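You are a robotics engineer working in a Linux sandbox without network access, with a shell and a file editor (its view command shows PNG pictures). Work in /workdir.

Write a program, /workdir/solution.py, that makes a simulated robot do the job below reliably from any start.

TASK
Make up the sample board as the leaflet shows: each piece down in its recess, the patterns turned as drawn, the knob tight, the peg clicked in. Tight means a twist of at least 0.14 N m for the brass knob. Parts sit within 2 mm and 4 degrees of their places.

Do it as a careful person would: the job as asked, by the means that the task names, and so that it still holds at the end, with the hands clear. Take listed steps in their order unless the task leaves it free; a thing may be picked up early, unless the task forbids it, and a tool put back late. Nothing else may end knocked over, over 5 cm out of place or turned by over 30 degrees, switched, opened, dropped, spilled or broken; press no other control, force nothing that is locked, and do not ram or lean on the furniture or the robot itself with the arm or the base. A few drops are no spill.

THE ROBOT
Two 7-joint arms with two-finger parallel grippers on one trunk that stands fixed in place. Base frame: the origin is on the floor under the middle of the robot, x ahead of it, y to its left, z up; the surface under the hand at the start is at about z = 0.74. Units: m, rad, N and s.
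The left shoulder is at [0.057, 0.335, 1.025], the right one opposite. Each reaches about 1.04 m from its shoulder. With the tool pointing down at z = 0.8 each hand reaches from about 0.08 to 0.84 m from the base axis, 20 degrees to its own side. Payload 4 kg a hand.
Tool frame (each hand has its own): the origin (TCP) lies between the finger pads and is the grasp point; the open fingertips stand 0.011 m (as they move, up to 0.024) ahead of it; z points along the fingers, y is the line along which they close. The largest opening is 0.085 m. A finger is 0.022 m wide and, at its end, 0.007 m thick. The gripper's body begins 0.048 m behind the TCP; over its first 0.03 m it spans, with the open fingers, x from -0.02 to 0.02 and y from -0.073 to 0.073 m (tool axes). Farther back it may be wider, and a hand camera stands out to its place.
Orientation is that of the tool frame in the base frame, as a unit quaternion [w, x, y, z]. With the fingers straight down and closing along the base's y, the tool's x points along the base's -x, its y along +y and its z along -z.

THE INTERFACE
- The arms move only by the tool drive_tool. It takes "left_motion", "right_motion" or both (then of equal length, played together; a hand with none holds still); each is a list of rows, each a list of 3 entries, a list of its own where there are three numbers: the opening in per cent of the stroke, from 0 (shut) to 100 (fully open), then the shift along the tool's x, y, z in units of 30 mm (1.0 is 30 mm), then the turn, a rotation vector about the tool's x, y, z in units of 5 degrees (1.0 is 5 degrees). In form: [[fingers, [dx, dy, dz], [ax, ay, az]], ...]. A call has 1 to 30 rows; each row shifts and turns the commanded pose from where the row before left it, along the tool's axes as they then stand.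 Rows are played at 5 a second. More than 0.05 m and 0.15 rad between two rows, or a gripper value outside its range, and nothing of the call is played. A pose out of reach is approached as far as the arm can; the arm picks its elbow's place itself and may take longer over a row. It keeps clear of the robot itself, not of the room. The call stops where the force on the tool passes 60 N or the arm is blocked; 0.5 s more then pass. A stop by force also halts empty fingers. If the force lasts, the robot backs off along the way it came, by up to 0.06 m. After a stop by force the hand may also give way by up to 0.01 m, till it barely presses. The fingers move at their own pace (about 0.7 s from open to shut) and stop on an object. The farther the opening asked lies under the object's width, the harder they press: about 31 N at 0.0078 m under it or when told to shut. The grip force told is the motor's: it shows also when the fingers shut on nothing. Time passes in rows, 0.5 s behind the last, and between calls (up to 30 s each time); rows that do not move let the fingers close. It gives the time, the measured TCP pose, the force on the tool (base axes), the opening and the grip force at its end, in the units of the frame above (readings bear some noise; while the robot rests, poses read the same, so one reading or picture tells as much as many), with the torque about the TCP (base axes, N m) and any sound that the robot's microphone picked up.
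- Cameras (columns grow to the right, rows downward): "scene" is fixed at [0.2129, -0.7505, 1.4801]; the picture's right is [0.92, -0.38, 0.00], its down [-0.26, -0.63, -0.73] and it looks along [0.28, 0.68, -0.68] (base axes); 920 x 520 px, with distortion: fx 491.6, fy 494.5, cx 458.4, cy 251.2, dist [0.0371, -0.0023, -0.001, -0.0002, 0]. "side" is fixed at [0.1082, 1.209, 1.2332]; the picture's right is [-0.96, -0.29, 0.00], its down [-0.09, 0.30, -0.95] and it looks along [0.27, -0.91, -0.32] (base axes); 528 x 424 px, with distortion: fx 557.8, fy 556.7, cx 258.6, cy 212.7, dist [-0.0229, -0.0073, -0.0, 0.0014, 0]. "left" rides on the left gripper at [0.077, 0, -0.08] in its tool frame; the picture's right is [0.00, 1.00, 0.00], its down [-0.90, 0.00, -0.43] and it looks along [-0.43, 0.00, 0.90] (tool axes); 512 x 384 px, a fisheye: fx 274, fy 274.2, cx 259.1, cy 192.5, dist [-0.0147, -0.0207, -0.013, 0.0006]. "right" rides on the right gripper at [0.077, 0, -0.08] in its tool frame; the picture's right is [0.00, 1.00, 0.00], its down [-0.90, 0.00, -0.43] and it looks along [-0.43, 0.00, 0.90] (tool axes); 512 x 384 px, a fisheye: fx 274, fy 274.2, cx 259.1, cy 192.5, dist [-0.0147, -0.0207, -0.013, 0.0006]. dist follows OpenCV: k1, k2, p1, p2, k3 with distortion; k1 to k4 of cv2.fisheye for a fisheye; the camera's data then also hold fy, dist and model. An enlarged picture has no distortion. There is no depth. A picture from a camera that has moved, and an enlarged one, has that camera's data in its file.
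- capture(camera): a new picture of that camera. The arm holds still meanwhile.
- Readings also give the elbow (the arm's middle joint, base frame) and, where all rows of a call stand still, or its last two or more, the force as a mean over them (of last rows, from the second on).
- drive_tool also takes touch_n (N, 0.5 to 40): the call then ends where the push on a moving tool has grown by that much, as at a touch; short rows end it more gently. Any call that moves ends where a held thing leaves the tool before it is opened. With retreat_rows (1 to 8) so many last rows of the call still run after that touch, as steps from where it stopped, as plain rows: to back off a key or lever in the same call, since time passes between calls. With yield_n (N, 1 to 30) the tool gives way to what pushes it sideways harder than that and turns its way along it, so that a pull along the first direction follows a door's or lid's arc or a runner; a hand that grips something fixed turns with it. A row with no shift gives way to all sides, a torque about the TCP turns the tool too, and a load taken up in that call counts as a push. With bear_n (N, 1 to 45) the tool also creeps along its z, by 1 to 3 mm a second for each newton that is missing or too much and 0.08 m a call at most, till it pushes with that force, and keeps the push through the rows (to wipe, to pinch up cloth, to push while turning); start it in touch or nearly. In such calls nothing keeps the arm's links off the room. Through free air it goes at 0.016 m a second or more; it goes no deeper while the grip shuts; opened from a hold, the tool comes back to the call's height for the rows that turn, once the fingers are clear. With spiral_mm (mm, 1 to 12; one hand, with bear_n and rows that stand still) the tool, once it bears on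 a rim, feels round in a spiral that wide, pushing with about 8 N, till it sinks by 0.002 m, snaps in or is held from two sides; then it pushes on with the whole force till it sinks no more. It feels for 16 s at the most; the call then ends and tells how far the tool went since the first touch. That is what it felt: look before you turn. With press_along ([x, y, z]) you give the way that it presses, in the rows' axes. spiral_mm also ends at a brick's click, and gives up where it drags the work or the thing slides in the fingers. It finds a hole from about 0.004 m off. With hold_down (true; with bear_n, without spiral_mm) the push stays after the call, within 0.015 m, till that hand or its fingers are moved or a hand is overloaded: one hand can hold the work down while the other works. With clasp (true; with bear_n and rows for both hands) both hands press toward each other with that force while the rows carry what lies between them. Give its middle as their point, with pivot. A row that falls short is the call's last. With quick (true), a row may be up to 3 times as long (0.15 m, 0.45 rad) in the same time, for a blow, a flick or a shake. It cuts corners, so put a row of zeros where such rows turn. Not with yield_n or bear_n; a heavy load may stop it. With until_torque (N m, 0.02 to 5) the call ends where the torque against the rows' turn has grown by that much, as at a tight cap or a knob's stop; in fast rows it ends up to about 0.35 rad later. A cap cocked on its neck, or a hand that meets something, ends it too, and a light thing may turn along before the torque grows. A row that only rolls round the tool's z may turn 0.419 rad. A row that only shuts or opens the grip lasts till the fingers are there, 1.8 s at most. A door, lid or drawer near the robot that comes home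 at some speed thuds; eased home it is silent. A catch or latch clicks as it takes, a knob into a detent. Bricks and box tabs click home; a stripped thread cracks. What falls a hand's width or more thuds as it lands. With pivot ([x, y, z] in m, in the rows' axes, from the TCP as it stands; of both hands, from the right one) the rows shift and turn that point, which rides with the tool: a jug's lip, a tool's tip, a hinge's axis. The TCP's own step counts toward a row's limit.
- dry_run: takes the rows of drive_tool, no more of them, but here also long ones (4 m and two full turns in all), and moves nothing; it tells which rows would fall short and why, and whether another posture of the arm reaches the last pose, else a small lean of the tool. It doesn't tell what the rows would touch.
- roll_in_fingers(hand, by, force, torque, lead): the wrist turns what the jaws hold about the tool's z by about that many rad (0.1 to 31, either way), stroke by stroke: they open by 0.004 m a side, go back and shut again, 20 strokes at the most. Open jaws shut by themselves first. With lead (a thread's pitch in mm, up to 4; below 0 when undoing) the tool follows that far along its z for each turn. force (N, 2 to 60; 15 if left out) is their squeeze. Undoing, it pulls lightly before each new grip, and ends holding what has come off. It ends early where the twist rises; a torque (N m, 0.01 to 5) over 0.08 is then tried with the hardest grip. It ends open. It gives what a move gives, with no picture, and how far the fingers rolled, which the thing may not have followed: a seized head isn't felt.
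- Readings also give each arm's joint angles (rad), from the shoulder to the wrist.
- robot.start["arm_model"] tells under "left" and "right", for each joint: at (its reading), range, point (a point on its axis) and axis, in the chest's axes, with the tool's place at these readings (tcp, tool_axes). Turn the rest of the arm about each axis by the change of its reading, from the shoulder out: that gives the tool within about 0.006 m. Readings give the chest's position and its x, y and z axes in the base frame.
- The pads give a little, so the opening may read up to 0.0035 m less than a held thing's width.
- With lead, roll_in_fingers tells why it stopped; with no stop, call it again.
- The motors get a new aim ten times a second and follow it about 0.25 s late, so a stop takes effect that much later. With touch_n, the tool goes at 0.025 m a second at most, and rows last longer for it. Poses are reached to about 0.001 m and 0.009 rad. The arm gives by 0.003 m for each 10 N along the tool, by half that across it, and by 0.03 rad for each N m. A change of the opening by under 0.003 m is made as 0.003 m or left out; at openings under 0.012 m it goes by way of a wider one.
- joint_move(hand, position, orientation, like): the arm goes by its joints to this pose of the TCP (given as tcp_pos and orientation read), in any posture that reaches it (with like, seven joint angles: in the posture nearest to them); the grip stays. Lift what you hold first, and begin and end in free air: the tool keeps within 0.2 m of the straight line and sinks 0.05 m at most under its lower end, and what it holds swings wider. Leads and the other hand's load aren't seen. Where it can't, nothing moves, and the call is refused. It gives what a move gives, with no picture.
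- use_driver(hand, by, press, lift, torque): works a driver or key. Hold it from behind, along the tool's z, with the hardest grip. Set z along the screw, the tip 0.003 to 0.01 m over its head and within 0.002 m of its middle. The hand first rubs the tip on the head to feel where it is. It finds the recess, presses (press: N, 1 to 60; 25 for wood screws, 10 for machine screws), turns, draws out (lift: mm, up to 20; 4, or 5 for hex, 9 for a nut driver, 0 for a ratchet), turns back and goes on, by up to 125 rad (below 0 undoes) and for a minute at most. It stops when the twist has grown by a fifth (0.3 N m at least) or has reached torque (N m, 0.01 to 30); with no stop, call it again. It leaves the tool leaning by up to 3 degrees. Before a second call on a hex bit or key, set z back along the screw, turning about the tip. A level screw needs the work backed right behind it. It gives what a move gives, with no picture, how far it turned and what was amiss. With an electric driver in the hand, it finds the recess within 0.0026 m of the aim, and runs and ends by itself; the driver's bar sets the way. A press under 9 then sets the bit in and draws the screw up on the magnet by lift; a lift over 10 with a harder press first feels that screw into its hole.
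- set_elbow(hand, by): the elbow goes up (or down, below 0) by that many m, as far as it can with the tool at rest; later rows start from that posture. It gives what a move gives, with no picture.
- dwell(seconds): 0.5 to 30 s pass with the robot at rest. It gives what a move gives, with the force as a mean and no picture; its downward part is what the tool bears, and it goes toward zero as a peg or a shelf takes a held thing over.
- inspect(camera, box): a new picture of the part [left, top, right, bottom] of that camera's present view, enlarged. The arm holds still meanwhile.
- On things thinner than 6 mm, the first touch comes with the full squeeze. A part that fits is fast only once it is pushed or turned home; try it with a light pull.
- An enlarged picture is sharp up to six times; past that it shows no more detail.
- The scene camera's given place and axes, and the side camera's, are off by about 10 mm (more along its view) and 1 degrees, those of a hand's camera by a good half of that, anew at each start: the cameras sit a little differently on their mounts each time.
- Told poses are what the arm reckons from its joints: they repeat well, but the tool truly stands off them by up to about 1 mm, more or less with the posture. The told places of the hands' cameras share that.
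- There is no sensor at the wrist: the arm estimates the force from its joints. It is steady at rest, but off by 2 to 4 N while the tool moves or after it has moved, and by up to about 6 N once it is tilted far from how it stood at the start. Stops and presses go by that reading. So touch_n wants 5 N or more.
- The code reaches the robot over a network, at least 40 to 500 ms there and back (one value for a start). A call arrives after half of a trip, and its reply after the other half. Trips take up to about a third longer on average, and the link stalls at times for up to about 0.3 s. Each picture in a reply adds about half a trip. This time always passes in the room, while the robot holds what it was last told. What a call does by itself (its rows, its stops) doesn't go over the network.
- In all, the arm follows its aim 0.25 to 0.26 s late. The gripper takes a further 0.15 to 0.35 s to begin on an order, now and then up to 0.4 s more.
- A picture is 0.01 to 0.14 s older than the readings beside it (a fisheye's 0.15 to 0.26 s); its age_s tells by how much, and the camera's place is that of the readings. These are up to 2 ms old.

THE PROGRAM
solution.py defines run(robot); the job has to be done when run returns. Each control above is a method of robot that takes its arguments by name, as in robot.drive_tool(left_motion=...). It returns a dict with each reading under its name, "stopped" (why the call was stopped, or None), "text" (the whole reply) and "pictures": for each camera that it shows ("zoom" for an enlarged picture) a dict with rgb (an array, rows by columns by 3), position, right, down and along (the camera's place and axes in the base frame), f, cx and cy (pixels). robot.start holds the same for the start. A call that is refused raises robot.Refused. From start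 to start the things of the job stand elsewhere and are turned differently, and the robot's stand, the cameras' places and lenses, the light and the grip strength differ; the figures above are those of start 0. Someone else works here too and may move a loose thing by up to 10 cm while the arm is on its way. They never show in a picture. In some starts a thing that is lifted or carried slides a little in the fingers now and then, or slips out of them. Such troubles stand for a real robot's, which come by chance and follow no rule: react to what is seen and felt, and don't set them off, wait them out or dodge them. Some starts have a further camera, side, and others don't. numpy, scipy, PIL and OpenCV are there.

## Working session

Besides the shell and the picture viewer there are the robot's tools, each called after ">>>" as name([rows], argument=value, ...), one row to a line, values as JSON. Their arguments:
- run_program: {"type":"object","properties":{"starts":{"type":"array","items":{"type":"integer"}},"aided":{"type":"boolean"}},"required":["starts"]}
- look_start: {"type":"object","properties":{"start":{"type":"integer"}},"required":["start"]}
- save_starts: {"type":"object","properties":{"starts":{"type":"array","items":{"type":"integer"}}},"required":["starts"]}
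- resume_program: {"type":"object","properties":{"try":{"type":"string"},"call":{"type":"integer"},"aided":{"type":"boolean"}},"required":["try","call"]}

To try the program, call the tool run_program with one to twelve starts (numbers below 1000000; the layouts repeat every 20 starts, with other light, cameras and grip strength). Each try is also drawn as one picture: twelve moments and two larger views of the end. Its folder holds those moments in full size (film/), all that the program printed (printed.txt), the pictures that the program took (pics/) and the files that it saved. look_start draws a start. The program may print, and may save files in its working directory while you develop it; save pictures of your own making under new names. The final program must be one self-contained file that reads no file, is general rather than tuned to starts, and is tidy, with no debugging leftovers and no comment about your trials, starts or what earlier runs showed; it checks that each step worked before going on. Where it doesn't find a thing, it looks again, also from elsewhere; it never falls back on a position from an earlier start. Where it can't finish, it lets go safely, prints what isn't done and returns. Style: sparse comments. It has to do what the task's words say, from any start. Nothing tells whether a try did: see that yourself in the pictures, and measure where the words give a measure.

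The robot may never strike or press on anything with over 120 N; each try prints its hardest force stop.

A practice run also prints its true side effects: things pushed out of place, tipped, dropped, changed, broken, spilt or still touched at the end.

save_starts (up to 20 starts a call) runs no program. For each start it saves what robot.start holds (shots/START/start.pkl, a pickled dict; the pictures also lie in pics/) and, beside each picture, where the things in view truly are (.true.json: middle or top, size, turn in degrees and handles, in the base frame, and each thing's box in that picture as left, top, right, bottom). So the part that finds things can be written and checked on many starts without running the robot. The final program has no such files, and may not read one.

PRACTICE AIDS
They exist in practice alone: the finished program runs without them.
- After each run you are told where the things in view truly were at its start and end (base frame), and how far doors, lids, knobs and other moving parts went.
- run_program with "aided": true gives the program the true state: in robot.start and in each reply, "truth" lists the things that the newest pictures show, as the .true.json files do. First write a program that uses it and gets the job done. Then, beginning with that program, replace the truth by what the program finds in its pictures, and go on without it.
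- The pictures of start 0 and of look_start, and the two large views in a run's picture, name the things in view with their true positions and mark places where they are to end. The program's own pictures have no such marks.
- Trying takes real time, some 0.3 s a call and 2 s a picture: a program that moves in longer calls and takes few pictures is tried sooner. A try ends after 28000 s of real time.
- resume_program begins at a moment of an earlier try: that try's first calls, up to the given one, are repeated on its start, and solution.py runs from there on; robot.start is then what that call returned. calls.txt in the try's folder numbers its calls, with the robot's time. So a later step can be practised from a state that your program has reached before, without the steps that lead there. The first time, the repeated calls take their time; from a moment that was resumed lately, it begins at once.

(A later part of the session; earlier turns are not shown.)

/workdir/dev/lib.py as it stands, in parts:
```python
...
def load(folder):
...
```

>>> run_program(starts=[46,50,2,7,18,90], aided=true)

```text
start 46: the program ran to its end; ended at 879 s after 346 calls; force stops 0; side effects: none; picture: runs/018_start46/film.png
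truly, at the start (base frame, m): sample board middle [0.488, 0.023, 0.755], turned -90.0 degrees; white tile middle [0.312, 0.42, 0.752], turned -59.0 degrees; white tile middle [0.347, -0.303, 0.755], turned -88.0 degrees; white tile middle [0.329, 0.228, 0.755], turned -172.0 degrees; white tile middle [0.316, -0.418, 0.755], turned -131.0 degrees; white tile middle [0.443, 0.353, 0.755], turned -90.0 degrees; white tile middle [0.419, -0.216, 0.755], turned -88.0 degrees; white tile middle [0.443, 0.438, 0.755], turned -90.0 degrees; white tile middle [0.491, -0.398, 0.755], turned -36.0 degrees; brass trim middle [0.639, 0.384, 0.753], turned -110.0 degrees; patterned tile middle [0.368, 0.353, 0.755], turned -90.0 degrees; patterned tile middle [0.35, -0.234, 0.755], turned -121.0 degrees; patterned tile middle [0.443, 0.268, 0.755], turned -90.0 degrees; patterned tile middle [0.422, -0.301, 0.755], turned -88.0 degrees; cream paint sample middle [0.494, -0.214, 0.755], turned -88.0 degrees; yellow paint sample middle [0.515, 0.304, 0.755], turned -153.0 degrees
truly, at the end (base frame, m): sample board middle [0.488, 0.023, 0.755], turned -90.0 degrees; white tile middle [0.44, 0.077, 0.76], turned 180.0 degrees; white tile middle [0.377, 0.028, 0.76], turned -90.0 degrees; white tile middle [0.378, 0.128, 0.76], turned 90.0 degrees; white tile middle [0.439, 0.028, 0.76], turned 0.0 degrees; white tile middle [0.44, 0.128, 0.76], turned -90.0 degrees; white tile middle [0.44, -0.022, 0.76], turned -90.0 degrees; white tile middle [0.377, 0.078, 0.76], turned 180.0 degrees; white tile middle [0.378, -0.022, 0.76], turned 0.0 degrees; brass trim middle [0.484, 0.053, 0.76], turned -90.0 degrees; patterned tile middle [0.53, -0.022, 0.76], turned 180.0 degrees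; patterned tile middle [0.53, 0.128, 0.76], turned 0.0 degrees; patterned tile middle [0.53, 0.078, 0.76], turned -90.0 degrees; patterned tile middle [0.53, 0.028, 0.76], turned 90.0 degrees; cream paint sample middle [0.591, 0.119, 0.76], turned -91.0 degrees; yellow paint sample middle [0.591, 0.052, 0.76], turned -90.0 degrees
The sample board is made up.
sim 879 cpu 38

start 50: the program ran to its end; ended at 767 s after 466 calls; force stops 0; side effects: none; picture: runs/018_start50/film.png
truly, at the start (base frame, m): sample board middle [0.422, -0.104, 0.755], turned -87.0 degrees; white tile middle [0.47, 0.246, 0.755], turned -171.0 degrees; white tile middle [0.456, -0.344, 0.755], turned -92.0 degrees; white tile middle [0.317, 0.09, 0.755], turned 94.0 degrees; white tile middle [0.497, -0.54, 0.755], turned 92.0 degrees; white tile middle [0.374, 0.198, 0.755], turned 6.0 degrees; white tile middle [0.296, -0.508, 0.755], turned 10.0 degrees; white tile middle [0.386, 0.309, 0.755], turned 177.0 degrees; white tile middle [0.388, -0.568, 0.753], turned 167.0 degrees; brass trim middle [0.537, 0.198, 0.755], turned -91.0 degrees; patterned tile middle [0.285, 0.167, 0.755], turned -156.0 degrees; patterned tile middle [0.266, -0.317, 0.752], turned -135.0 degrees; patterned tile middle [0.386, 0.115, 0.755], turned -91.0 degrees; patterned tile middle [0.449, -0.433, 0.755], turned -134.0 degrees; cream paint sample middle [0.516, -0.301, 0.755], turned 88.0 degrees; yellow paint sample middle [0.474, 0.154, 0.755], turned -144.0 degrees
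truly, at the end (base frame, m): sample board middle [0.422, -0.104, 0.755], turned -87.0 degrees; white tile middle [0.308, -0.005, 0.76], turned -177.0 degrees; white tile middle [0.378, -0.027, 0.771], turned 5.0 degrees; white tile middle [0.371, -0.052, 0.76], turned 93.0 degrees; white tile middle [0.374, -0.101, 0.76], turned -177.0 degrees; white tile middle [0.389, -0.341, 0.755], turned -90.0 degrees; white tile middle [0.313, -0.104, 0.76], turned 93.0 degrees; white tile middle [0.309, -0.055, 0.76], turned 93.0 degrees; white tile middle [0.315, -0.155, 0.76], turned -177.0 degrees; brass trim middle [0.418, -0.074, 0.76], turned -87.0 degrees; patterned tile middle [0.285, 0.167, 0.755], turned -156.0 degrees; patterned tile middle [0.266, -0.317, 0.752], turned -135.0 degrees; patterned tile middle [0.386, 0.115, 0.755], turned -91.0 degrees; patterned tile middle [0.449, -0.433, 0.755], turned -134.0 degrees; cream paint sample middle [0.516, -0.301, 0.755], turned 88.0 degrees; yellow paint sample middle [0.474, 0.154, 0.755], turned -144.0 degrees
Setback: the white tile slipped out of the fingers
Setback: the right hand was held up on its way
Setback: the white tile needs another hold
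Setback: the right hand was held up on its way
Setback: the right hand was held up on its way
Setback: the right hand was held up on its way
Setback: the white tile slipped out of the fingers
Setback: the right hand was held up on its way
Setback: the right hand was held up on its way
Setback: the right hand was held up on its way
Setback: the right hand was held up on its way
Setback: the white tile cannot be taken hold of
Setback: the left hand was held up on its way
Setback: the left hand was held up on its way
Setback: the left hand was held up on its way
Setback: the white tile has slid too far in the fingers
Setback: the right hand was held up on its way
Setback: the right hand was held up on its way
Setback: the white tile has slid too far in the fingers
Not done: white tile, white tile, cream sample, yellow sample, orange sample, patterned tile, patterned tile, patterned tile, patterned tile, marble sample, wood sample, knob, peg.
sim 766 cpu 73

start 2: the program ran to its end; ended at 813 s after 354 calls; force stops 0; side effects: none; picture: runs/018_start2/film.png
truly, at the start (base frame, m): sample board middle [0.467, 0.036, 0.755], turned -92.0 degrees; white tile middle [0.353, 0.451, 0.755], turned 104.0 degrees; white tile middle [0.419, -0.221, 0.755], turned -24.0 degrees; white tile middle [0.33, 0.283, 0.754], turned 125.0 degrees; white tile middle [0.339, -0.383, 0.755], turned 77.0 degrees; white tile middle [0.448, 0.393, 0.755], turned -99.0 degrees; white tile middle [0.501, -0.272, 0.755], turned -119.0 degrees; white tile middle [0.466, 0.48, 0.755], turned -178.0 degrees; white tile middle [0.449, -0.402, 0.755], turned 78.0 degrees; brass trim middle [0.628, 0.424, 0.755], turned -14.0 degrees; patterned tile middle [0.328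, 0.375, 0.753], turned -154.0 degrees; patterned tile middle [0.336, -0.253, 0.755], turned 17.0 degrees; patterned tile middle [0.455, 0.262, 0.755], turned 83.0 degrees; patterned tile middle [0.433, -0.29, 0.755], turned -84.0 degrees; cream paint sample middle [0.488, -0.165, 0.755], turned -169.0 degrees; yellow paint sample middle [0.529, 0.278, 0.755], turned -91.0 degrees
truly, at the end (base frame, m): sample board middle [0.467, 0.036, 0.755], turned -92.0 degrees; white tile middle [0.422, 0.093, 0.76], turned 88.0 degrees; white tile middle [0.419, 0.042, 0.76], turned -2.0 degrees; white tile middle [0.362, 0.145, 0.76], turned 88.0 degrees; white tile middle [0.36, 0.096, 0.76], turned 178.0 degrees; white tile middle [0.423, 0.143, 0.76], turned -92.0 degrees; white tile middle [0.355, -0.005, 0.76], turned -92.0 degrees; white tile middle [0.358, 0.046, 0.76], turned 88.0 degrees; white tile middle [0.417, -0.007, 0.76], turned 88.0 degrees; brass trim middle [0.465, 0.067, 0.76], turned -92.0 degrees; patterned tile middle [0.508, -0.011, 0.76], turned 178.0 degrees; patterned tile middle [0.513, 0.139, 0.76], turned -2.0 degrees; patterned tile middle [0.509, 0.04, 0.76], turned 88.0 degrees; patterned tile middle [0.51, 0.089, 0.76], turned -92.0 degrees; cream paint sample middle [0.573, 0.128, 0.76], turned -92.0 degrees; yellow paint sample middle [0.571, 0.062, 0.76], turned -92.0 degrees
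The sample board is made up.
sim 813 cpu 38

start 7: the program ran to its end; ended at 845 s after 372 calls; force stops 0; side effects: none; picture: runs/018_start7/film.png
truly, at the start (base frame, m): sample board middle [0.538, -0.06, 0.755], turned -90.0 degrees; white tile middle [0.406, 0.344, 0.755], turned 99.0 degrees; white tile middle [0.384, -0.39, 0.755], turned -5.0 degrees; white tile middle [0.413, 0.126, 0.755], turned -78.0 degrees; white tile middle [0.429, -0.481, 0.755], turned -66.0 degrees; white tile middle [0.493, 0.253, 0.755], turned -90.0 degrees; white tile middle [0.51, -0.303, 0.755], turned 1.0 degrees; white tile middle [0.491, 0.364, 0.755], turned 73.0 degrees; white tile middle [0.55, -0.523, 0.751], turned 85.0 degrees; brass trim middle [0.643, 0.253, 0.755], turned -90.0 degrees; patterned tile middle [0.392, 0.231, 0.755], turned -107.0 degrees; patterned tile middle [0.418, -0.32, 0.755], turned -14.0 degrees; patterned tile middle [0.511, 0.123, 0.755], turned -83.0 degrees; patterned tile middle [0.521, -0.394, 0.755], turned -109.0 degrees; cream paint sample middle [0.68, -0.403, 0.754], turned -99.0 degrees; yellow paint sample middle [0.576, 0.199, 0.755], turned 0.0 degrees
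truly, at the end (base frame, m): sample board middle [0.538, -0.06, 0.755], turned -90.0 degrees; white tile middle [0.49, -0.005, 0.76], turned 90.0 degrees; white tile middle [0.49, -0.056, 0.76], turned 0.0 degrees; white tile middle [0.428, 0.045, 0.76], turned -90.0 degrees; white tile middle [0.429, -0.105, 0.76], turned 0.0 degrees; white tile middle [0.49, 0.044, 0.76], turned -90.0 degrees; white tile middle [0.49, -0.105, 0.76], turned 0.0 degrees; white tile middle [0.428, -0.005, 0.76], turned 0.0 degrees; white tile middle [0.429, -0.055, 0.76], turned -180.0 degrees; brass trim middle [0.535, -0.03, 0.76], turned -90.0 degrees; patterned tile middle [0.58, -0.055, 0.76], turned 90.0 degrees; patterned tile middle [0.58, 0.045, 0.76], turned 0.0 degrees; patterned tile middle [0.581, -0.005, 0.76], turned -90.0 degrees; patterned tile middle [0.58, -0.105, 0.76], turned 180.0 degrees; cream paint sample middle [0.641, 0.038, 0.76], turned -90.0 degrees; yellow paint sample middle [0.641, -0.031, 0.76], turned -90.0 degrees
The sample board is made up.
sim 845 cpu 42

start 18: the program ran to its end; ended at 1130 s after 448 calls; force stops 0; side effects: none; picture: runs/018_start18/film.png
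truly, at the start (base frame, m): sample board middle [0.488, -0.01, 0.755], turned -90.0 degrees; white tile middle [0.36, 0.404, 0.755], turned 90.0 degrees; white tile middle [0.59, -0.465, 0.752], turned 100.0 degrees; white tile middle [0.327, 0.185, 0.755], turned 107.0 degrees; white tile middle [0.363, -0.468, 0.755], turned -114.0 degrees; white tile middle [0.444, 0.303, 0.755], turned -95.0 degrees; white tile middle [0.397, -0.22, 0.755], turned 119.0 degrees; white tile middle [0.515, 0.217, 0.755], turned 72.0 degrees; white tile middle [0.331, -0.348, 0.755], turned 164.0 degrees; brass trim middle [0.623, 0.257, 0.755], turned -85.0 degrees; patterned tile middle [0.527, 0.4, 0.755], turned -52.0 degrees; patterned tile middle [0.398, -0.313, 0.755], turned -164.0 degrees; patterned tile middle [0.441, 0.187, 0.755], turned -175.0 degrees; patterned tile middle [0.423, -0.386, 0.755], turned -67.0 degrees; cream paint sample middle [0.508, -0.211, 0.755], turned 13.0 degrees; yellow paint sample middle [0.38, 0.305, 0.755], turned -109.0 degrees
truly, at the end (base frame, m): sample board middle [0.488, -0.01, 0.755], turned -90.0 degrees; white tile middle [0.378, 0.044, 0.76], turned 0.0 degrees; white tile middle [0.379, -0.055, 0.76], turned 179.0 degrees; white tile middle [0.44, 0.044, 0.76], turned -90.0 degrees; white tile middle [0.44, -0.055, 0.76], turned -90.0 degrees; white tile middle [0.441, 0.095, 0.76], turned -90.0 degrees; white tile middle [0.378, -0.005, 0.76], turned -180.0 degrees; white tile middle [0.378, 0.095, 0.76], turned 90.0 degrees; white tile middle [0.441, -0.005, 0.76], turned -90.0 degrees; brass trim middle [0.485, 0.02, 0.76], turned -90.0 degrees; patterned tile middle [0.53, 0.044, 0.76], turned -90.0 degrees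; patterned tile middle [0.53, -0.005, 0.76], turned 90.0 degrees; patterned tile middle [0.53, -0.056, 0.76], turned -180.0 degrees; patterned tile middle [0.53, 0.095, 0.76], turned 0.0 degrees; cream paint sample middle [0.591, 0.087, 0.76], turned 90.0 degrees; yellow paint sample middle [0.592, 0.019, 0.76], turned -90.0 degrees
Setback: the fingers did not get hold of the white tile
Setback: the white tile slipped out of the fingers
Setback: the white tile slipped out of the fingers
Setback: the cream sample has slid too far in the fingers
Setback: the patterned tile slipped out of the fingers
The sample board is made up.
sim 1130 cpu 53

start 90: the program ran to its end; ended at 771 s after 374 calls; force stops 0; side effects: none; picture: runs/018_start90/film.png
truly, at the start (base frame, m): sample board middle [0.422, -0.104, 0.755], turned -87.0 degrees; white tile middle [0.47, 0.246, 0.755], turned -171.0 degrees; white tile middle [0.456, -0.344, 0.755], turned -92.0 degrees; white tile middle [0.317, 0.09, 0.755], turned 94.0 degrees; white tile middle [0.497, -0.54, 0.755], turned 92.0 degrees; white tile middle [0.374, 0.198, 0.755], turned 6.0 degrees; white tile middle [0.296, -0.508, 0.755], turned 10.0 degrees; white tile middle [0.386, 0.309, 0.755], turned 177.0 degrees; white tile middle [0.388, -0.568, 0.753], turned 167.0 degrees; brass trim middle [0.537, 0.198, 0.755], turned -91.0 degrees; patterned tile middle [0.285, 0.167, 0.755], turned -156.0 degrees; patterned tile middle [0.266, -0.317, 0.752], turned -135.0 degrees; patterned tile middle [0.386, 0.115, 0.755], turned -91.0 degrees; patterned tile middle [0.449, -0.433, 0.755], turned -134.0 degrees; cream paint sample middle [0.516, -0.301, 0.755], turned 88.0 degrees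; yellow paint sample middle [0.474, 0.154, 0.755], turned -144.0 degrees
truly, at the end (base frame, m): sample board middle [0.367, -0.12, 0.755], turned -82.0 degrees; white tile middle [0.244, -0.03, 0.76], turned 97.0 degrees; white tile middle [0.32, -0.122, 0.76], turned -82.0 degrees; white tile middle [0.306, -0.022, 0.76], turned 98.0 degrees; white tile middle [0.312, -0.072, 0.76], turned -173.0 degrees; white tile middle [0.257, -0.13, 0.76], turned 7.0 degrees; white tile middle [0.265, -0.179, 0.76], turned 97.0 degrees; white tile middle [0.326, -0.172, 0.76], turned 98.0 degrees; white tile middle [0.252, -0.081, 0.76], turned -83.0 degrees; brass trim middle [0.36, -0.091, 0.76], turned -82.0 degrees; patterned tile middle [0.409, -0.11, 0.76], turned 98.0 degrees; patterned tile middle [0.395, -0.011, 0.76], turned 8.0 degrees; patterned tile middle [0.401, -0.059, 0.76], turned -82.0 degrees; patterned tile middle [0.415, -0.159, 0.76], turned -172.0 degrees; cream paint sample middle [0.457, -0.01, 0.76], turned 98.0 degrees; yellow paint sample middle [0.465, -0.076, 0.76], turned -82.0 degrees
Setback: the board has been moved
The sample board is made up.
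sim 771 cpu 41
```

```bash
cd /workdir/runs && sed -n '29,400p' 018_start50/notes.txt | grep -v "refind\|  found\| grip" | cut -c1-210 | head -120; grep -v TOUCH 018_start50/texts.txt | cut -c1-260 | head -40
```

```text
  113 PICK left trim [535.5 198.6 754.6] lean 0 0.00
  124  held 0.91 [ 0.6 -0.   0.1] [-0.  -0.3  0.1]
  124  board 0.95 [-1.9  0.5  0.1] [-1.3  1.1 -3.4]
  128  touch [ 0.9  0.1 -0.9] [-0.  -0.1 -0.2] [1.4 1.4 2.2]
  130  seated 0.92 [-1.2  0.7 -2.2] 0.28 1.50 True
  130 PICK left white tile [468.9 246.2 755.3] lean 0 0.00
  142  held 0.75 [ 0.6  0.  -0.3] [ 0.   0.1 -0.1]
  142  board 0.93 [-1.3  0.4 -0.6] [-0.9 -0.3 -2. ]
  146  touch [0.6 0.2 0.2] [-0.3 -0.   0.2] [-3.5  1.5  0.4]
  148  seated 0.88 [-0.5  2.  -0.7] 1.88 6.18 True
  153 PICK right white tile [315.   90.9 755.5] lean 0 0.00
  165  held 0.87 [-0.3  0.  -0. ] [ 0.   2.5 -0. ]
  165  board 0.82 [-0.4  0.1 -0.1] [ 0.7 -0.5 -0.2]
  168  touch [-0.3  0.6  1.5] [0.2 0.4 0.1] [-0.7 -0.1 -0.4]
  171  seated 0.88 [-0.8  1.  -0.1] 0.06 0.29 True
  171 PICK right white tile [ 496.5 -539.8  755.6] lean 0 0.00
  184  held 0.88 [-1.4  0.1  0.8] [-0.   1.7  0.1]
  184  board 0.86 [-0.1 -0.5 -0. ] [ 1.  -1.  -2.4]
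  188  touch [0.1 0.5 0.5] [ 0.   0.2 -0.2] [-0.7 -1.1  1.5]
  191  seated 0.95 [ 0.1  0.6 -0.4] -0.23 0.47 True
  191 PICK right white tile [ 455.9 -344.2  754.9] lean 0 0.00
  203 TROUBLE the white tile slipped out of the fingers
  206 seek 0.77 [-0.2  0.3  0.3]
  215 missing []
  215 PICK right white tile [ 387.6 -567.9  752.2] lean 0 0.00
  232  held 0.63 [ 0.2 -0.1 -0.7] [ 0.   2.3 -0.2]
  232  board 0.86 [-0.1 -0.2  0.1] [ 0.2 -0.4 -1.3]
  234   short right [-0.7  3.2  3.3] [-0.5  0.3 -0.3] None [ 0.6  0.7 -0.3  1.8  0.3  0.7  0.5] [47.1 70.2 74.5 -4.8]
  234   short right [0.4 4.  2. ] [ 0.   0.4 -0.3] None [ 0.6  0.7 -0.3  1.8  0.3  0.7  0.5] [47.4 71.1 76.1 -3.5]
  236   short right [0.5 4.  1.9] [-0.1  0.5 -0.3] None [ 0.6  0.7 -0.3  1.8  0.3  0.7  0.5] [47.4 70.7 76.1 -3.5]
  236 TROUBLE the right hand was held up on its way
  236 SET DOWN white tile [ 387.7 -341.3  755. ] 0.00
  239   short right [-2.  -4.2 -0.6] [-0.4 -0.4  0.4] None [ 0.   0.5  0.1  2.2 -0.1  0.4  0.1] [34.3 44.2  0.9 -1.5]
  240  held 0.85 [-0.2  0.1 -0.6] [ 0.1 -2.2 -0.2]
  244  touch [ 0.6 -0.1  1.4]
  249 PICK left white tile [368.  189.  767.2] lean 0 0.00
  252 TROUBLE the white tile needs another hold
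  252 PICK left white tile [384.9 308.8 755.4] lean 0 0.00
  264  held 0.85 [-0.7 -0.1  0. ] [ 0.  -0.8  0. ]
  264  board 0.89 [-0.7  0.8 -0.6] [ 0.6 -0.8 -1.2]
  266  touch [ 0.5 -0.2 11.8] [-0.1 -0.3  0.1] [ 0.4 -0.3 -0.6]
  268  held 0.80 [ 0.1  0.  -0.4] [ 0.  -1.3 -0. ]
  268  board 0.89 [-1.1  0.5 -0.7] [ 0.5 -0.4 -2.5]
  271  touch [-0.2 -0.2  1.5] [ 0.3  0.1 -0.1] [-0.4  2.6  2.3]
  274  seated 0.87 [-1.3 -0.3 -0.6] 1.86 5.69 True
  278 PICK right white tile [ 387.7 -341.3  755. ] lean 0 0.00
  290  held 0.90 [ 0.5  0.  -0.6] [-0.   0.5  0.1]
  290  board 0.89 [ 0.  -0.3  0.2] [-0.4 -0.6 -0.1]
  291   short right [1.  4.7 2.8] [ 0.3 -0.7 -0.2] None [ 1.1  0.7  0.5  1.8 -0.5  0.7 -1.9] [  46.2   64.5 -231.3    1.8]
  292   short right [0.9 4.8 2.7] [ 0.3 -0.7 -0.2] None [ 1.1  0.7  0.5  1.8 -0.5  0.7 -1.9] [  46.2   64.5 -231.4    1.8]
  293   short right [0.7 4.8 2.6] [ 0.4 -0.8 -0.1] None [ 1.1  0.7  0.5  1.8 -0.5  0.7 -1.9] [  46.2   64.1 -231.5    1.8]
  293 TROUBLE the right hand was held up on its way
  293 SET DOWN white tile [ 387.7 -341.3  755. ] 0.00
  296  held 0.87 [-0.4  0.1  0. ] [0.  1.8 0. ]
  300  touch [-0.4 -0.1  0.7]
  302 PICK right white tile [ 387.7 -341.3  755. ] lean 0 0.00
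  315  held 0.70 [-0.7 -0.   0. ] [ 0.   0.8 -0.2]
  315  board 0.86 [0.1 0.  0.5] [ 2.2 -1.  -0.8]
  316   short right [-0.8  3.6  2.7] [ 0.1  0.3 -0.4] None [ 0.3  0.9 -0.9  1.8  0.9  1.   0. ] [46.8 68.4 79.5 -0.8]
  317   short right [-0.5  3.6  2.3] [-0.3  0.4  0.2] None [ 0.3  0.9 -0.9  1.8  0.9  1.   0. ] [46.7 67.4 77.6 -1.5]
  318   short right [-0.2  3.9  2.2] [-0.3  0.4  0.2] None [ 0.3  0.9 -0.9  1.8  0.9  1.   0. ] [46.7 67.5 77.7 -1.5]
  318 TROUBLE the right hand was held up on its way
  318 SET DOWN white tile [ 387.7 -341.3  755. ] 0.00
  321   short right [-2.3 -4.6  0.1] [ 0.2 -0.6  0.5] None [-0.7  0.8 -1.   2.2  1.   0.8  0.6] [ 34.1  43.7 156.6  -2.5]
  322  held 0.89 [-0.2  0.  -0.1] [0.  0.3 0. ]
  326  touch [0.2 0.3 0.5]
  328 PICK right white tile [ 387.7 -341.3  755. ] lean 0 0.00
  340  held 0.69 [-0.4  0.1 -0.1] [0.  1.5 0.1]
  340  board 0.89 [-0.1 -0.4 -0.1] [ 0.7 -0.7 -1.3]
  341   short right [-0.3  4.1  3.3] [-0.3  0.4 -0. ] None [ 0.6  0.7 -0.4  1.8  0.4  0.7  0.4] [47.1 69.5 76.3 -3.3]
  342   short right [0.3 4.2 2.5] [ 0.2  0.4 -0.4] None [ 0.6  0.7 -0.4  1.8  0.4  0.7  0.4] [47.3 70.3 78.1 -2.3]
  343   short right [0.3 4.1 2.5] [ 0.1  0.5 -0.4] None [ 0.6  0.7 -0.4  1.8  0.4  0.7  0.4] [47.2 70.  78.1 -2.3]
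  343 TROUBLE the right hand was held up on its way
  343 SET DOWN white tile [ 387.7 -341.3  755. ] 0.00
  347   short right [-0.5 -4.3 -0.5] [-0.7 -0.3  0.1] None [-0.   0.5  0.   2.2  0.   0.4  0. ] [34.3 44.1 -0.3 -2.9]
  348  held 0.87 [-0.1  0.  -0. ] [-0.  -1.2  0.1]
  352  touch [0.5 0.3 0.6]
  354 PICK right white tile [ 387.7 -341.3  755. ] lean -10 1.00
  364  held 0.87 [-1.1  0.  -0.6] [-0.   1.7  0.1]
  364  board 0.94 [-0.1 -0.2  0. ] [ 1.3 -0.3 -2. ]
  368  touch [-0.2 -0.5  1.2] [-0.2  0.1  0.1] [-1.   0.3 -0.6]
  370  seated 0.90 [-0.2 -0.7 -0.1] 0.02 0.19 True
  370 PICK right white tile [ 296.  -508.   755.7] lean 0 0.00
  384 TROUBLE the white tile slipped out of the fingers
  387 seek 0.78 [ 0.5 -1.  -0. ]
  395 missing []
  395 PICK right white tile [ 350.2 -150.   768.1] lean 0 1.00
  410  held 0.91 [ 0.3 -0.  -0.7] [0.  0.  0.1]
  410  board 0.84 [-0.3  0.2  0.3] [-0.1 -1.5 -1.5]
  411   short right [0.2 3.8 3.5] [-0.2 -0.5 -0.4] None [ 1.1  0.7  0.5  1.9 -0.5  0.7 -1.8] [  46.    65.6 -230.3    1.1]
  412   short right [0.3 4.2 2.7] [ 0.4 -0.7  0.1] None [ 1.1  0.7  0.5  1.9 -0.5  0.7 -1.8] [  45.7   63.8 -232.     0.4]
  413   short right [0.3 4.3 2.5] [ 0.4 -0.7  0.1] None [ 1.1  0.7  0.5  1.9 -0.5  0.7 -1.8] [  45.7   63.8 -232.     0.4]
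  413 TROUBLE the right hand was held up on its way
  413 SET DOWN white tile [ 387.7 -341.3  755. ] 0.00
  417   short right [-1.9 -3.8 -0.8] [-0.3  0.3  0.5] None [-0.1  0.5 -0.1  2.2  0.1  0.4 -0.1] [34.8 43.9  1.1 -1.1]
  418  held 0.88 [-0.   0.1 -0.4] [ 0.   1.4 -0.1]
  421  touch [-0.5 -0.4  1.3]
  424 PICK right white tile [ 387.7 -341.3  755. ] lean 0 0.00
  434  held 0.68 [-0.4  0.  -0.1] [0.  0.8 0.1]
  434  board 0.88 [-0.5  0.3  0.6] [ 1.7 -0.6  0.5]
  436   short right [0.2 4.1 2.5] [-0.2  0.2 -0.4] None [ 0.4  0.8 -0.6  1.8  0.6  0.8  0.2] [46.8 68.  79.4 -1.2]
  437   short right [0.2 3.9 2.4] [-0.1  0.6 -0.1] None [ 0.4  0.8 -0.7  1.8  0.6  0.8  0.2] [46.7 67.2 80.1 -0.2]
  438   short right [0.2 3.9 2.3] [-0.1  0.6 -0.1] None [ 0.4  0.8 -0.7  1.8  0.6  0.8  0.2] [46.7 67.2 80.1 -0.2]
  438 TROUBLE the right hand was held up on its way
  438 SET DOWN white tile [ 387.7 -341.3  755. ] 0.00
  442   short right [-2.5 -4.9 -1.8] [-0.2  0.4  0.5] None [ 0.6  0.6  0.9  2.3 -0.8  0.7 -0.6] [  34.1   43.  -156.5   -1.8]
  443  held 0.87 [-0.3  0.   0.3] [-0.   0.6  0.1]
  447  touch [0.3 0.5 0.5]
  450 PICK right white tile [ 387.7 -341.3  755. ] lean 0 0.00
  462  held 0.68 [-0.7  0.  -0.4] [-0.  0.  0.]
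  462  board 0.87 [-0.4 -0.3  0.1] [ 1.3 -1.  -1.1]
  463   short right [0.4 4.1 3.2] [0.  0.3 0.1] None [ 0.2  1.  -1.   1.8  1.   1.  -0. ] [46.4 66.1 81.7  1.4]
  464   short right [-0.6  3.9  1.9] [-0.2  0.4 -0.2] None [ 0.2  1.  -1.   1.8  1.   1.  -0. ] [46.2 65.  81.6  1.1]
  465   short right [-0.8  3.9  1.8] [-0.4  0.4 -0.2] None [ 0.2  1.  -1.   1.8  1.   1.  -0. ] [46.1 64.6 81.2  0.7]
  465 TROUBLE the right hand was held up on its way
  465 SET DOWN white tile [ 387.7 -341.3  755. ] 0.00
  468   short right [-0.1 -4.8 -2. ] [-0.  -0.3 -0.1] None [-0.8  0.9 -1.1  2.2  1.1  0.9  0.5] [ 34.2  43.  159.5  -1.1]
  469  held 0.88 [ 0.1  0.1 -0.3] [ 0.  -1.3  0.1]
  473  touch [0.5 0.2 0.4]
  475 PICK right white tile [ 387.7 -341.3  755. ] lean 0 0.00
  203 stopped in row 14 (right hand): the held thing left the tool; the commanded pose is now the measured one
  384 stopped in row 13 (right hand): the held thing left the tool; the commanded pose is now the measured one
```

```bash
cd /workdir/runs && ls 018_start50; awk '$0 ~ /./' 018_start50/calls.txt | sed -n '92,118p' | cut -c1-330; grep -c short 01[2-8]*/notes.txt | tr '\n' ' '; grep short 016_start50/notes.txt | head -3
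```

```text
calls.txt
film
film.png
log.pkl
notes.txt
pics
printed.txt
solution.py
texts.txt
92 164.9 s drive_tool
93 165.0 s inspect
94 166.2 s drive_tool
95 168.4 s drive_tool
96 169.8 s drive_tool
97 171.0 s drive_tool
98 171.0 s inspect
99 175.6 s drive_tool
100 175.7 s inspect
101 176.8 s drive_tool
102 178.9 s drive_tool
103 180.5 s drive_tool
104 184.5 s drive_tool
105 184.6 s inspect
106 185.7 s drive_tool
107 188.2 s drive_tool
108 189.5 s drive_tool
109 190.7 s drive_tool
110 190.8 s inspect
111 194.3 s drive_tool
112 194.4 s inspect
113 195.5 s drive_tool
114 197.6 s drive_tool
115 199.2 s drive_tool
116 202.6 s drive_tool
117 205.8 s drive_tool
118 205.9 s inspect
012_start23/notes.txt:1 012_start28/notes.txt:0 012_start31/notes.txt:1 012_start33/notes.txt:2 012_start36/notes.txt:1 012_start39/notes.txt:0 013_start23/notes.txt:0 013_start28/notes.txt:0 013_start31/notes.txt:0 013_start33/notes.txt:0 013_start36/notes.txt:0 013_start39/notes.txt:0 014_start0/notes.txt:2 014_start4/notes.txt:0 014_start7/notes.txt:0 015_start2/notes.txt:3 015_start7/notes.txt:3 016_start33/notes.txt:0 016_start41/notes.txt:1 016_start45/notes.txt:0 016_start46/notes.txt:9 016_start49/notes.txt:2 016_start50/notes.txt:48 016_start52/notes.txt:1 016_start54/notes.txt:0 016_start55/notes.txt:0 016_start57/notes.txt:0 018_start18/notes.txt:1 018_start2/notes.txt:0 018_start46/notes.txt:0 018_start50/notes.txt:50 018_start7/notes.txt:0 018_start90/notes.txt:1   675   short left [ 12.9 100.4  23.2] [  0.6   1.  -17.3] None [ 0.8  1.1 -1.1  1.3  1.1  1.4  1.7] [  58.5   97.5 -221.    20.5]
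  676   short left [ 13.1 100.8  23.7] [  0.8   1.  -17.5] None [ 0.8  1.1 -1.1  1.3  1.1  1.4  1.7] [  58.3   96.9 -220.9   20.4]
  676   short left [ 13.1 100.8  23.7] [  0.8   1.  -17.5] None [ 0.8  1.1 -1.1  1.3  1.1  1.4  1.7] [  58.3   96.9 -220.9   20.4]
```

```bash
cd /workdir/runs && sed -n '124,142p' 018_start50/calls.txt | tr '\n' ';'; python3 - <<'E'
import pickle,numpy as np
np.set_printoptions(precision=4,suppress=True,linewidth=200)
L,_=pickle.load(open('018_start50/log.pkl','rb'))
for e in L:
    if 230<e['time']<241 or 288<e['time']<292: print(e['time'],e['tag'],e['tool'][:3].ravel())
E
cat > /workdir/solution.py <<'E'
import numpy as np
np.set_printoptions(precision=4,suppress=True,linewidth=200)
def run(robot):
    def show(r): print(r['time_s'], r['right_tcp_pos'], r['right_orientation'], r['right_force'], r['stopped'], [l for l in r['text'].splitlines() if not l.startswith(('left_','right_','chest','time_s'))])
    show(robot.start)
    p=100*36/85
    z=[p,[0,0,0],[0,0,0]]
    show(robot.drive_tool(right_motion=[[p,[0,0,0.95],[0,0,0]],z]))
    show(robot.drive_tool(right_motion=[z,z]))
    for d in ([.13,0,0],[-.13,0,0],[-.13,0,0],[.13,0,0],[0,.13,0],[0,-.13,0],[0,-.13,0],[0,.13,0]):
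        show(robot.drive_tool(right_motion=[[p,d,[0,0,0]],z]))
E
```

```text
124 215.4 s inspect;125 222.4 s drive_tool;126 222.4 s inspect;127 223.5 s drive_tool;128 225.7 s drive_tool;129 227.8 s drive_tool;130 232.3 s drive_tool;131 232.4 s inspect;132 233.5 s drive_tool;133 234.5 s drive_tool;134 235.5 s drive_tool;135 239.2 s drive_tool;136 240.2 s drive_tool;137 240.2 s inspect;138 241.3 s drive_tool;139 243.7 s drive_tool;140 245.1 s drive_tool;141 246.3 s drive_tool;142 249.1 s drive_tool;232.3 hover [-0.0509  0.9987  0.0001  0.3694  0.9987  0.0509  0.0047 -0.0016  0.0047  0.0004 -1.      0.8256]
240.2 hover [ 1.      0.0029 -0.001   0.3882  0.0029 -1.      0.0005 -0.3405 -0.001  -0.0005 -1.      0.8009]
289.6 hover [ 0.0498 -0.9988  0.0012  0.3702 -0.9988 -0.0498 -0.0037 -0.0021  0.0038 -0.001  -1.      0.8232]
```

>>> resume_program(try="runs/018_start50", call=131, aided=true)

```text
start 50: the program ran to its end; ended at 242 s after 10 calls; force stops 0; side effects: sb white13 is still touched; picture: runs/019_start50/film.png
truly, at the start (base frame, m): sample board middle [0.422, -0.104, 0.755], turned -87.0 degrees; white tile middle [0.47, 0.246, 0.755], turned -171.0 degrees; white tile middle [0.456, -0.344, 0.755], turned -92.0 degrees; white tile middle [0.317, 0.09, 0.755], turned 94.0 degrees; white tile middle [0.497, -0.54, 0.755], turned 92.0 degrees; white tile middle [0.374, 0.198, 0.755], turned 6.0 degrees; white tile middle [0.296, -0.508, 0.755], turned 10.0 degrees; white tile middle [0.386, 0.309, 0.755], turned 177.0 degrees; white tile middle [0.388, -0.568, 0.753], turned 167.0 degrees; brass trim middle [0.537, 0.198, 0.755], turned -91.0 degrees; patterned tile middle [0.285, 0.167, 0.755], turned -156.0 degrees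; patterned tile middle [0.266, -0.317, 0.752], turned -135.0 degrees; patterned tile middle [0.386, 0.115, 0.755], turned -91.0 degrees; patterned tile middle [0.449, -0.433, 0.755], turned -134.0 degrees; cream paint sample middle [0.516, -0.301, 0.755], turned 88.0 degrees; yellow paint sample middle [0.474, 0.154, 0.755], turned -144.0 degrees
truly, at the end (base frame, m): sample board middle [0.422, -0.104, 0.755], turned -87.0 degrees; white tile middle [0.308, -0.005, 0.76], turned -177.0 degrees; white tile middle [0.368, -0.033, 0.779], turned -11.0 degrees; white tile middle [0.371, -0.052, 0.76], turned 93.0 degrees; white tile middle [0.374, -0.101, 0.76], turned -177.0 degrees; white tile middle [0.374, 0.198, 0.755], turned 6.0 degrees; white tile middle [0.296, -0.508, 0.755], turned 10.0 degrees; white tile middle [0.386, 0.309, 0.755], turned 177.0 degrees; white tile middle [0.368, 0.002, 0.778], turned -87.0 degrees; brass trim middle [0.418, -0.073, 0.76], turned -87.0 degrees; patterned tile middle [0.285, 0.167, 0.755], turned -156.0 degrees; patterned tile middle [0.266, -0.317, 0.752], turned -135.0 degrees; patterned tile middle [0.386, 0.115, 0.755], turned -91.0 degrees; patterned tile middle [0.449, -0.433, 0.755], turned -134.0 degrees; cream paint sample middle [0.516, -0.301, 0.755], turned 88.0 degrees; yellow paint sample middle [0.474, 0.154, 0.755], turned -144.0 degrees
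232.4 [0.3693, -0.0017, 0.8255] [-0.003, 0.688, 0.725, 0.001] [-1.0, -1.8, -1.7] None ['1.07 times; it has an f, cx and cy of its own']
233.4 [0.3684, 0.002, 0.799] [-0.003, 0.686, 0.727, 0.005] [-1.5, 3.8, 1.5] None ["right joints allow a turn about the tool's z of: [4.887, -3.142]"]
234.4 [0.3683, 0.0019, 0.7993] [-0.003, 0.687, 0.727, 0.005] [-1.6, 3.4, 2.1] None ["right joints allow a turn about the tool's z of: [4.887, -3.142]"]
235.3 [0.3686, 0.0036, 0.7978] [-0.002, 0.688, 0.726, 0.003] [-0.4, 0.9, 0.6] None ["right joints allow a turn about the tool's z of: [4.887, -3.142]"]
236.3 [0.3686, 0.0021, 0.7995] [-0.003, 0.687, 0.727, 0.005] [-1.7, 4.5, 1.6] None ["right joints allow a turn about the tool's z of: [4.887, -3.142]"]
237.3 [0.369, -0.0001, 0.8014] [-0.003, 0.686, 0.728, 0.007] [-1.3, 7.5, 6.6] None ["right joints allow a turn about the tool's z of: [4.887, -3.142]"]
238.2 [0.369, 0.0018, 0.7994] [-0.002, 0.686, 0.727, 0.005] [-0.5, 4.0, 2.2] None ["right joints allow a turn about the tool's z of: [4.887, -3.142]"]
239.2 [0.3723, 0.0022, 0.7993] [-0.003, 0.688, 0.726, 0.004] [-3.2, 3.0, 4.1] None ["right joints allow a turn about the tool's z of: [4.887, -3.142]"]
240.2 [0.3699, 0.0016, 0.7999] [-0.002, 0.687, 0.727, 0.006] [0.3, 3.7, 3.4] None ["right joints allow a turn about the tool's z of: [4.887, -3.142]"]
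241.2 [0.3661, 0.001, 0.8] [-0.001, 0.686, 0.727, 0.006] [2.2, 4.1, 3.4] None ["right joints allow a turn about the tool's z of: [4.887, -3.316]"]
242.2 [0.3679, 0.0017, 0.7996] [-0.003, 0.687, 0.727, 0.003] [-2.2, 4.4, 3.1] None ["right joints allow a turn about the tool's z of: [4.887, -3.142]"]
```

```bash
cd /workdir/runs && awk '$1>=203 && $1<=216 || $1>=249 && $1<=253 || $1>=475' 018_start50/notes.txt | grep -v "  board\| held 0" | cut -c1-170 | awk '!/short/ || n++%3==0'
```

```text
  203 TROUBLE the white tile slipped out of the fingers
  206 seek 0.77 [-0.2  0.3  0.3]
  215   found white tile [368.  189.  767.2] 0.24
  215 missing []
  215 PICK right white tile [ 387.6 -567.9  752.2] lean 0 0.00
  249 PICK left white tile [368.  189.  767.2] lean 0 0.00
  252  refind 0.79 [  5.    9.6 -13. ] 0.24 2.35
  252 TROUBLE the white tile needs another hold
  252 PICK left white tile [384.9 308.8 755.4] lean 0 0.00
  475 PICK right white tile [ 387.7 -341.3  755. ] lean 0 0.00
  479  refind 0.91 [0.7 0.1 0.2] 0.00 0.11
  484  grip False 45.10 [-1.4 -1.2 -0.7] [-0.4  0.2 -0.1] 0.00
  489   short right [-0.1  4.3  3.2] [-0.2  0.2 -0. ] None [ 0.5  0.7 -0.5  1.8  0.5  0.8  0.4] [47.1 69.8 76.7 -3. ]
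  491 TROUBLE the right hand was held up on its way
  491 SET DOWN white tile [ 387.7 -341.3  755. ] 0.00
  495   short right [ 0.  -3.9 -2. ] [-0.5 -0.4 -0.2] None [-0.1  0.5 -0.1  2.2  0.1  0.4 -0.1] [34.4 44.   1.1 -2. ]
  500  touch [ 0.2 -0.7  0.8]
  502 PICK right white tile [ 387.7 -341.3  755. ] lean -10 1.00
  510  refind 0.90 [ 1.  -0.5  0.1] 0.00 0.15
  515  grip False 44.90 [-1.3 -0.8 -0.1] [-0.5 -0.1  0.4] 0.00
  522  touch [-0.5 -0.8  0.6] [-0.3  0.  -0. ] [-0.4 -1.  -1.1]
  525  seated 0.95 [ 0.1  0.8 -0.3] -0.05 0.63 True
  525 TROUBLE the white tile cannot be taken hold of
  548   leads white tile [(array([339.2,  -8.5, 786. ]), 89, 0.43), (array([532.7, 351.4, 761.6]), 142, 0.43), (array([554.7,  15.9, 762.6]), 129, 0.4), (array([563.8, 15
  562   locate white tile 0.32 [319.4  -7.2 784.6] 78.32 [-19.8   1.3  -1.5]
  572   locate white tile 0.26 [530.1 347.4 762.2] 126.14 [-2.6 -4.   0.6]
  581 missing ['white tile']
  581 PICK left white tile [373.  198.6 754.2] lean 0 0.00
  586  refind 0.92 [ 0.3 -0.7  0.1] 2.35 0.55
  591  grip False 44.90 [1.1 3.1 2.2] [-0.3 -0.1  0.3] 0.00
  596   short left [ 0.2  5.9 -2. ] [-0.1 -0.9 -0.2] None [ 0.2  0.9 -1.   1.8  0.9  1.  -0.1] [ 46.6  68.4 -66.7   2.4]
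  596 TROUBLE the left hand was held up on its way
  596 SET DOWN white tile [419.  240.3 755. ] 0.00
  603  touch [ 0.1  0.4 -0.1]
  606 PICK left white tile [419.  240.3 755. ] lean 0 0.00
  608  refind 0.91 [ 0.4  0.6 -0.5] 0.00 0.03
  613  grip False 44.90 [0.5 2.1 0.2] [ 0.3  0.  -0.6] 0.00
  619   short left [0.4 4.2 1.5] [-0.1  0.6 -0.1] None [ 1.1  0.7  0.4  1.9 -0.4  0.7 -2.1] [ 45.6  63.7 243.5  -1.1]
  619 TROUBLE the left hand was held up on its way
  619 SET DOWN white tile [419.  240.3 755. ] 0.00
  626  touch [-0.4  0.8 -0.1]
  629 PICK left white tile [419.  240.3 755. ] lean 0 0.00
  632  refind 0.91 [ 1.1  0.9 -0.5] 0.00 0.05
  636  grip False 44.90 [0.  2.5 1. ] [-0.4 -0.5 -0.6] 0.00
  642   short left [0.7 4.3 1.2] [-0.   0.2 -0.3] None [ 1.2  0.7  0.5  1.9 -0.6  0.7 -1.9] [ 45.4  62.3 241.7  -2.4]
  642 TROUBLE the left hand was held up on its way
  642 SET DOWN white tile [419.  240.3 755. ] 0.00
  649  touch [-0.  -0.1 -0. ]
  652 PICK left white tile [419.  240.3 755. ] lean 0 0.00
  655  refind 0.91 [ 0.1  0.3 -0.6] 0.00 0.26
  659  grip False 44.90 [-0.8  1.1  1.3] [-0.1  0.6  0.1] 0.00
  664  touch [ 0.8  0.9 16.5] [-0.1 -0.3 -0. ] [-0.2  2.6  1. ]
  665 TROUBLE the white tile has slid too far in the fingers
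  665 SET DOWN white tile [419.  240.3 755. ] 0.00
  673  touch [-0.8  0.3 -0.2]
  679 PICK right white tile [419.  240.3 755. ] lean 0 0.00
  684  refind 0.91 [0.8 0.  0.7] 0.00 0.12
  689  grip False 45.10 [-0.4 -0.2 -0.1] [0.3 0.  1.1] 0.00
  696  touch [ 0.8  2.7 14.5] [ 0.3 -0.   0.2] [-1.  -0.7 -0.9]
  698   short right [1.5 2.8 5.6] [-0.3  0.6 -0.3] None [ 0.2  0.7 -0.7  2.   0.6  0.5  0.4] [ 41.6  44.8 133.3  44.2]
  700 TROUBLE the right hand was held up on its way
  700 SET DOWN white tile [ 387.7 -341.3  755. ] 0.00
  706   short right [-2.5 -3.1 -2.1] [0.2 0.7 0. ] None [ 0.5  0.6  0.7  2.2 -0.7  0.6 -1.9] [  34.2   43.8 -261.6   -2.3]
  712  touch [0.1 0.4 0.7]
  714 PICK right white tile [ 387.7 -341.3  755. ] lean 0 0.00
  718  refind 0.92 [0.6 0.1 0.1] 0.00 0.11
  723  grip False 44.90 [-0.9 -0.3  1.2] [-0.2 -0.  -0.6] 0.00
  729   short right [1.1 2.2 3.7] [-0.3  0.   0.2] None [ 0.3  0.9 -0.9  1.8  0.8  0.9  0.1] [46.5 66.9 79.4 -0.6]
  729 TROUBLE the right hand was held up on its way
  729 SET DOWN white tile [ 387.7 -341.3  755. ] 0.00
  736  touch [ 0.1 -1.4  1. ]
  739 PICK right white tile [ 387.7 -341.3  755. ] lean 0 0.00
  741  refind 0.91 [ 0.4 -0.7 -0.6] 0.00 0.65
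  746  grip False 44.90 [-0.2  0.9 -1.3] [-0.2  0.1 -0.6] 0.00
  753  touch [ 1.3  1.1 14. ] [0.1 0.1 0.1] [-1.6  0.3  0.1]
  754 TROUBLE the white tile has slid too far in the fingers
  754 SET DOWN white tile [ 387.7 -341.3  755. ] 0.00
  762  touch [ 0.7 -0.5  1.1]
```

```bash
cd /workdir/dev && cat show.py | head -30; python3 show.py 018_start50:206,210,213,215,232,264
```

```text
# usage: show.py run:t[,t..][:crop] ...
exec(open('/workdir/dev/lib.py').read())
ims=[];N=int(__import__("os").environ.get("N",380))
for a in sys.argv[1:]:
    a=a.split(':');V,_=load(glob.glob(f'/workdir/runs/{a[0]}')[0])
    for t in a[1].split(','):
        v=min(V,key=lambda v:abs(v.e['time']-float(t)))
        items=([(SHAPES[v.e['kind']],v.e['fit'])] if 'fit' in v.e and 'kind' in v.e else [])+([(RIMS,v.e['board'],(0,255,0)),(STUD,v.e['board']@STUD_PLACE,(0,255,0))] if 'board' in v.e else [])
        im=draw(v,items,k=2)
        if len(a)>2:
            c=v.project(v.e['fit'][:3,3])*2 if 'fit' in v.e else v.extent*1.;w=int(v.f*2*float(a[2]));im=cv2.getRectSubPix(im,(w,w),(float(c[0]),float(c[1])))
        im=cv2.resize(im,(N,N),interpolation=cv2.INTER_AREA);cv2.putText(im,'%s %.0f'%(v.e['tag'],v.e['time']),(4,14),0,.5,(255,0,255));ims.append(im)
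while len(ims)>4 and len(ims)%4: ims.append(ims[0]*0)
cv2.imwrite('/tmp/a.png',np.vstack([np.hstack(ims[i:i+4]) for i in range(0,len(ims),4)])[...,::-1])
```

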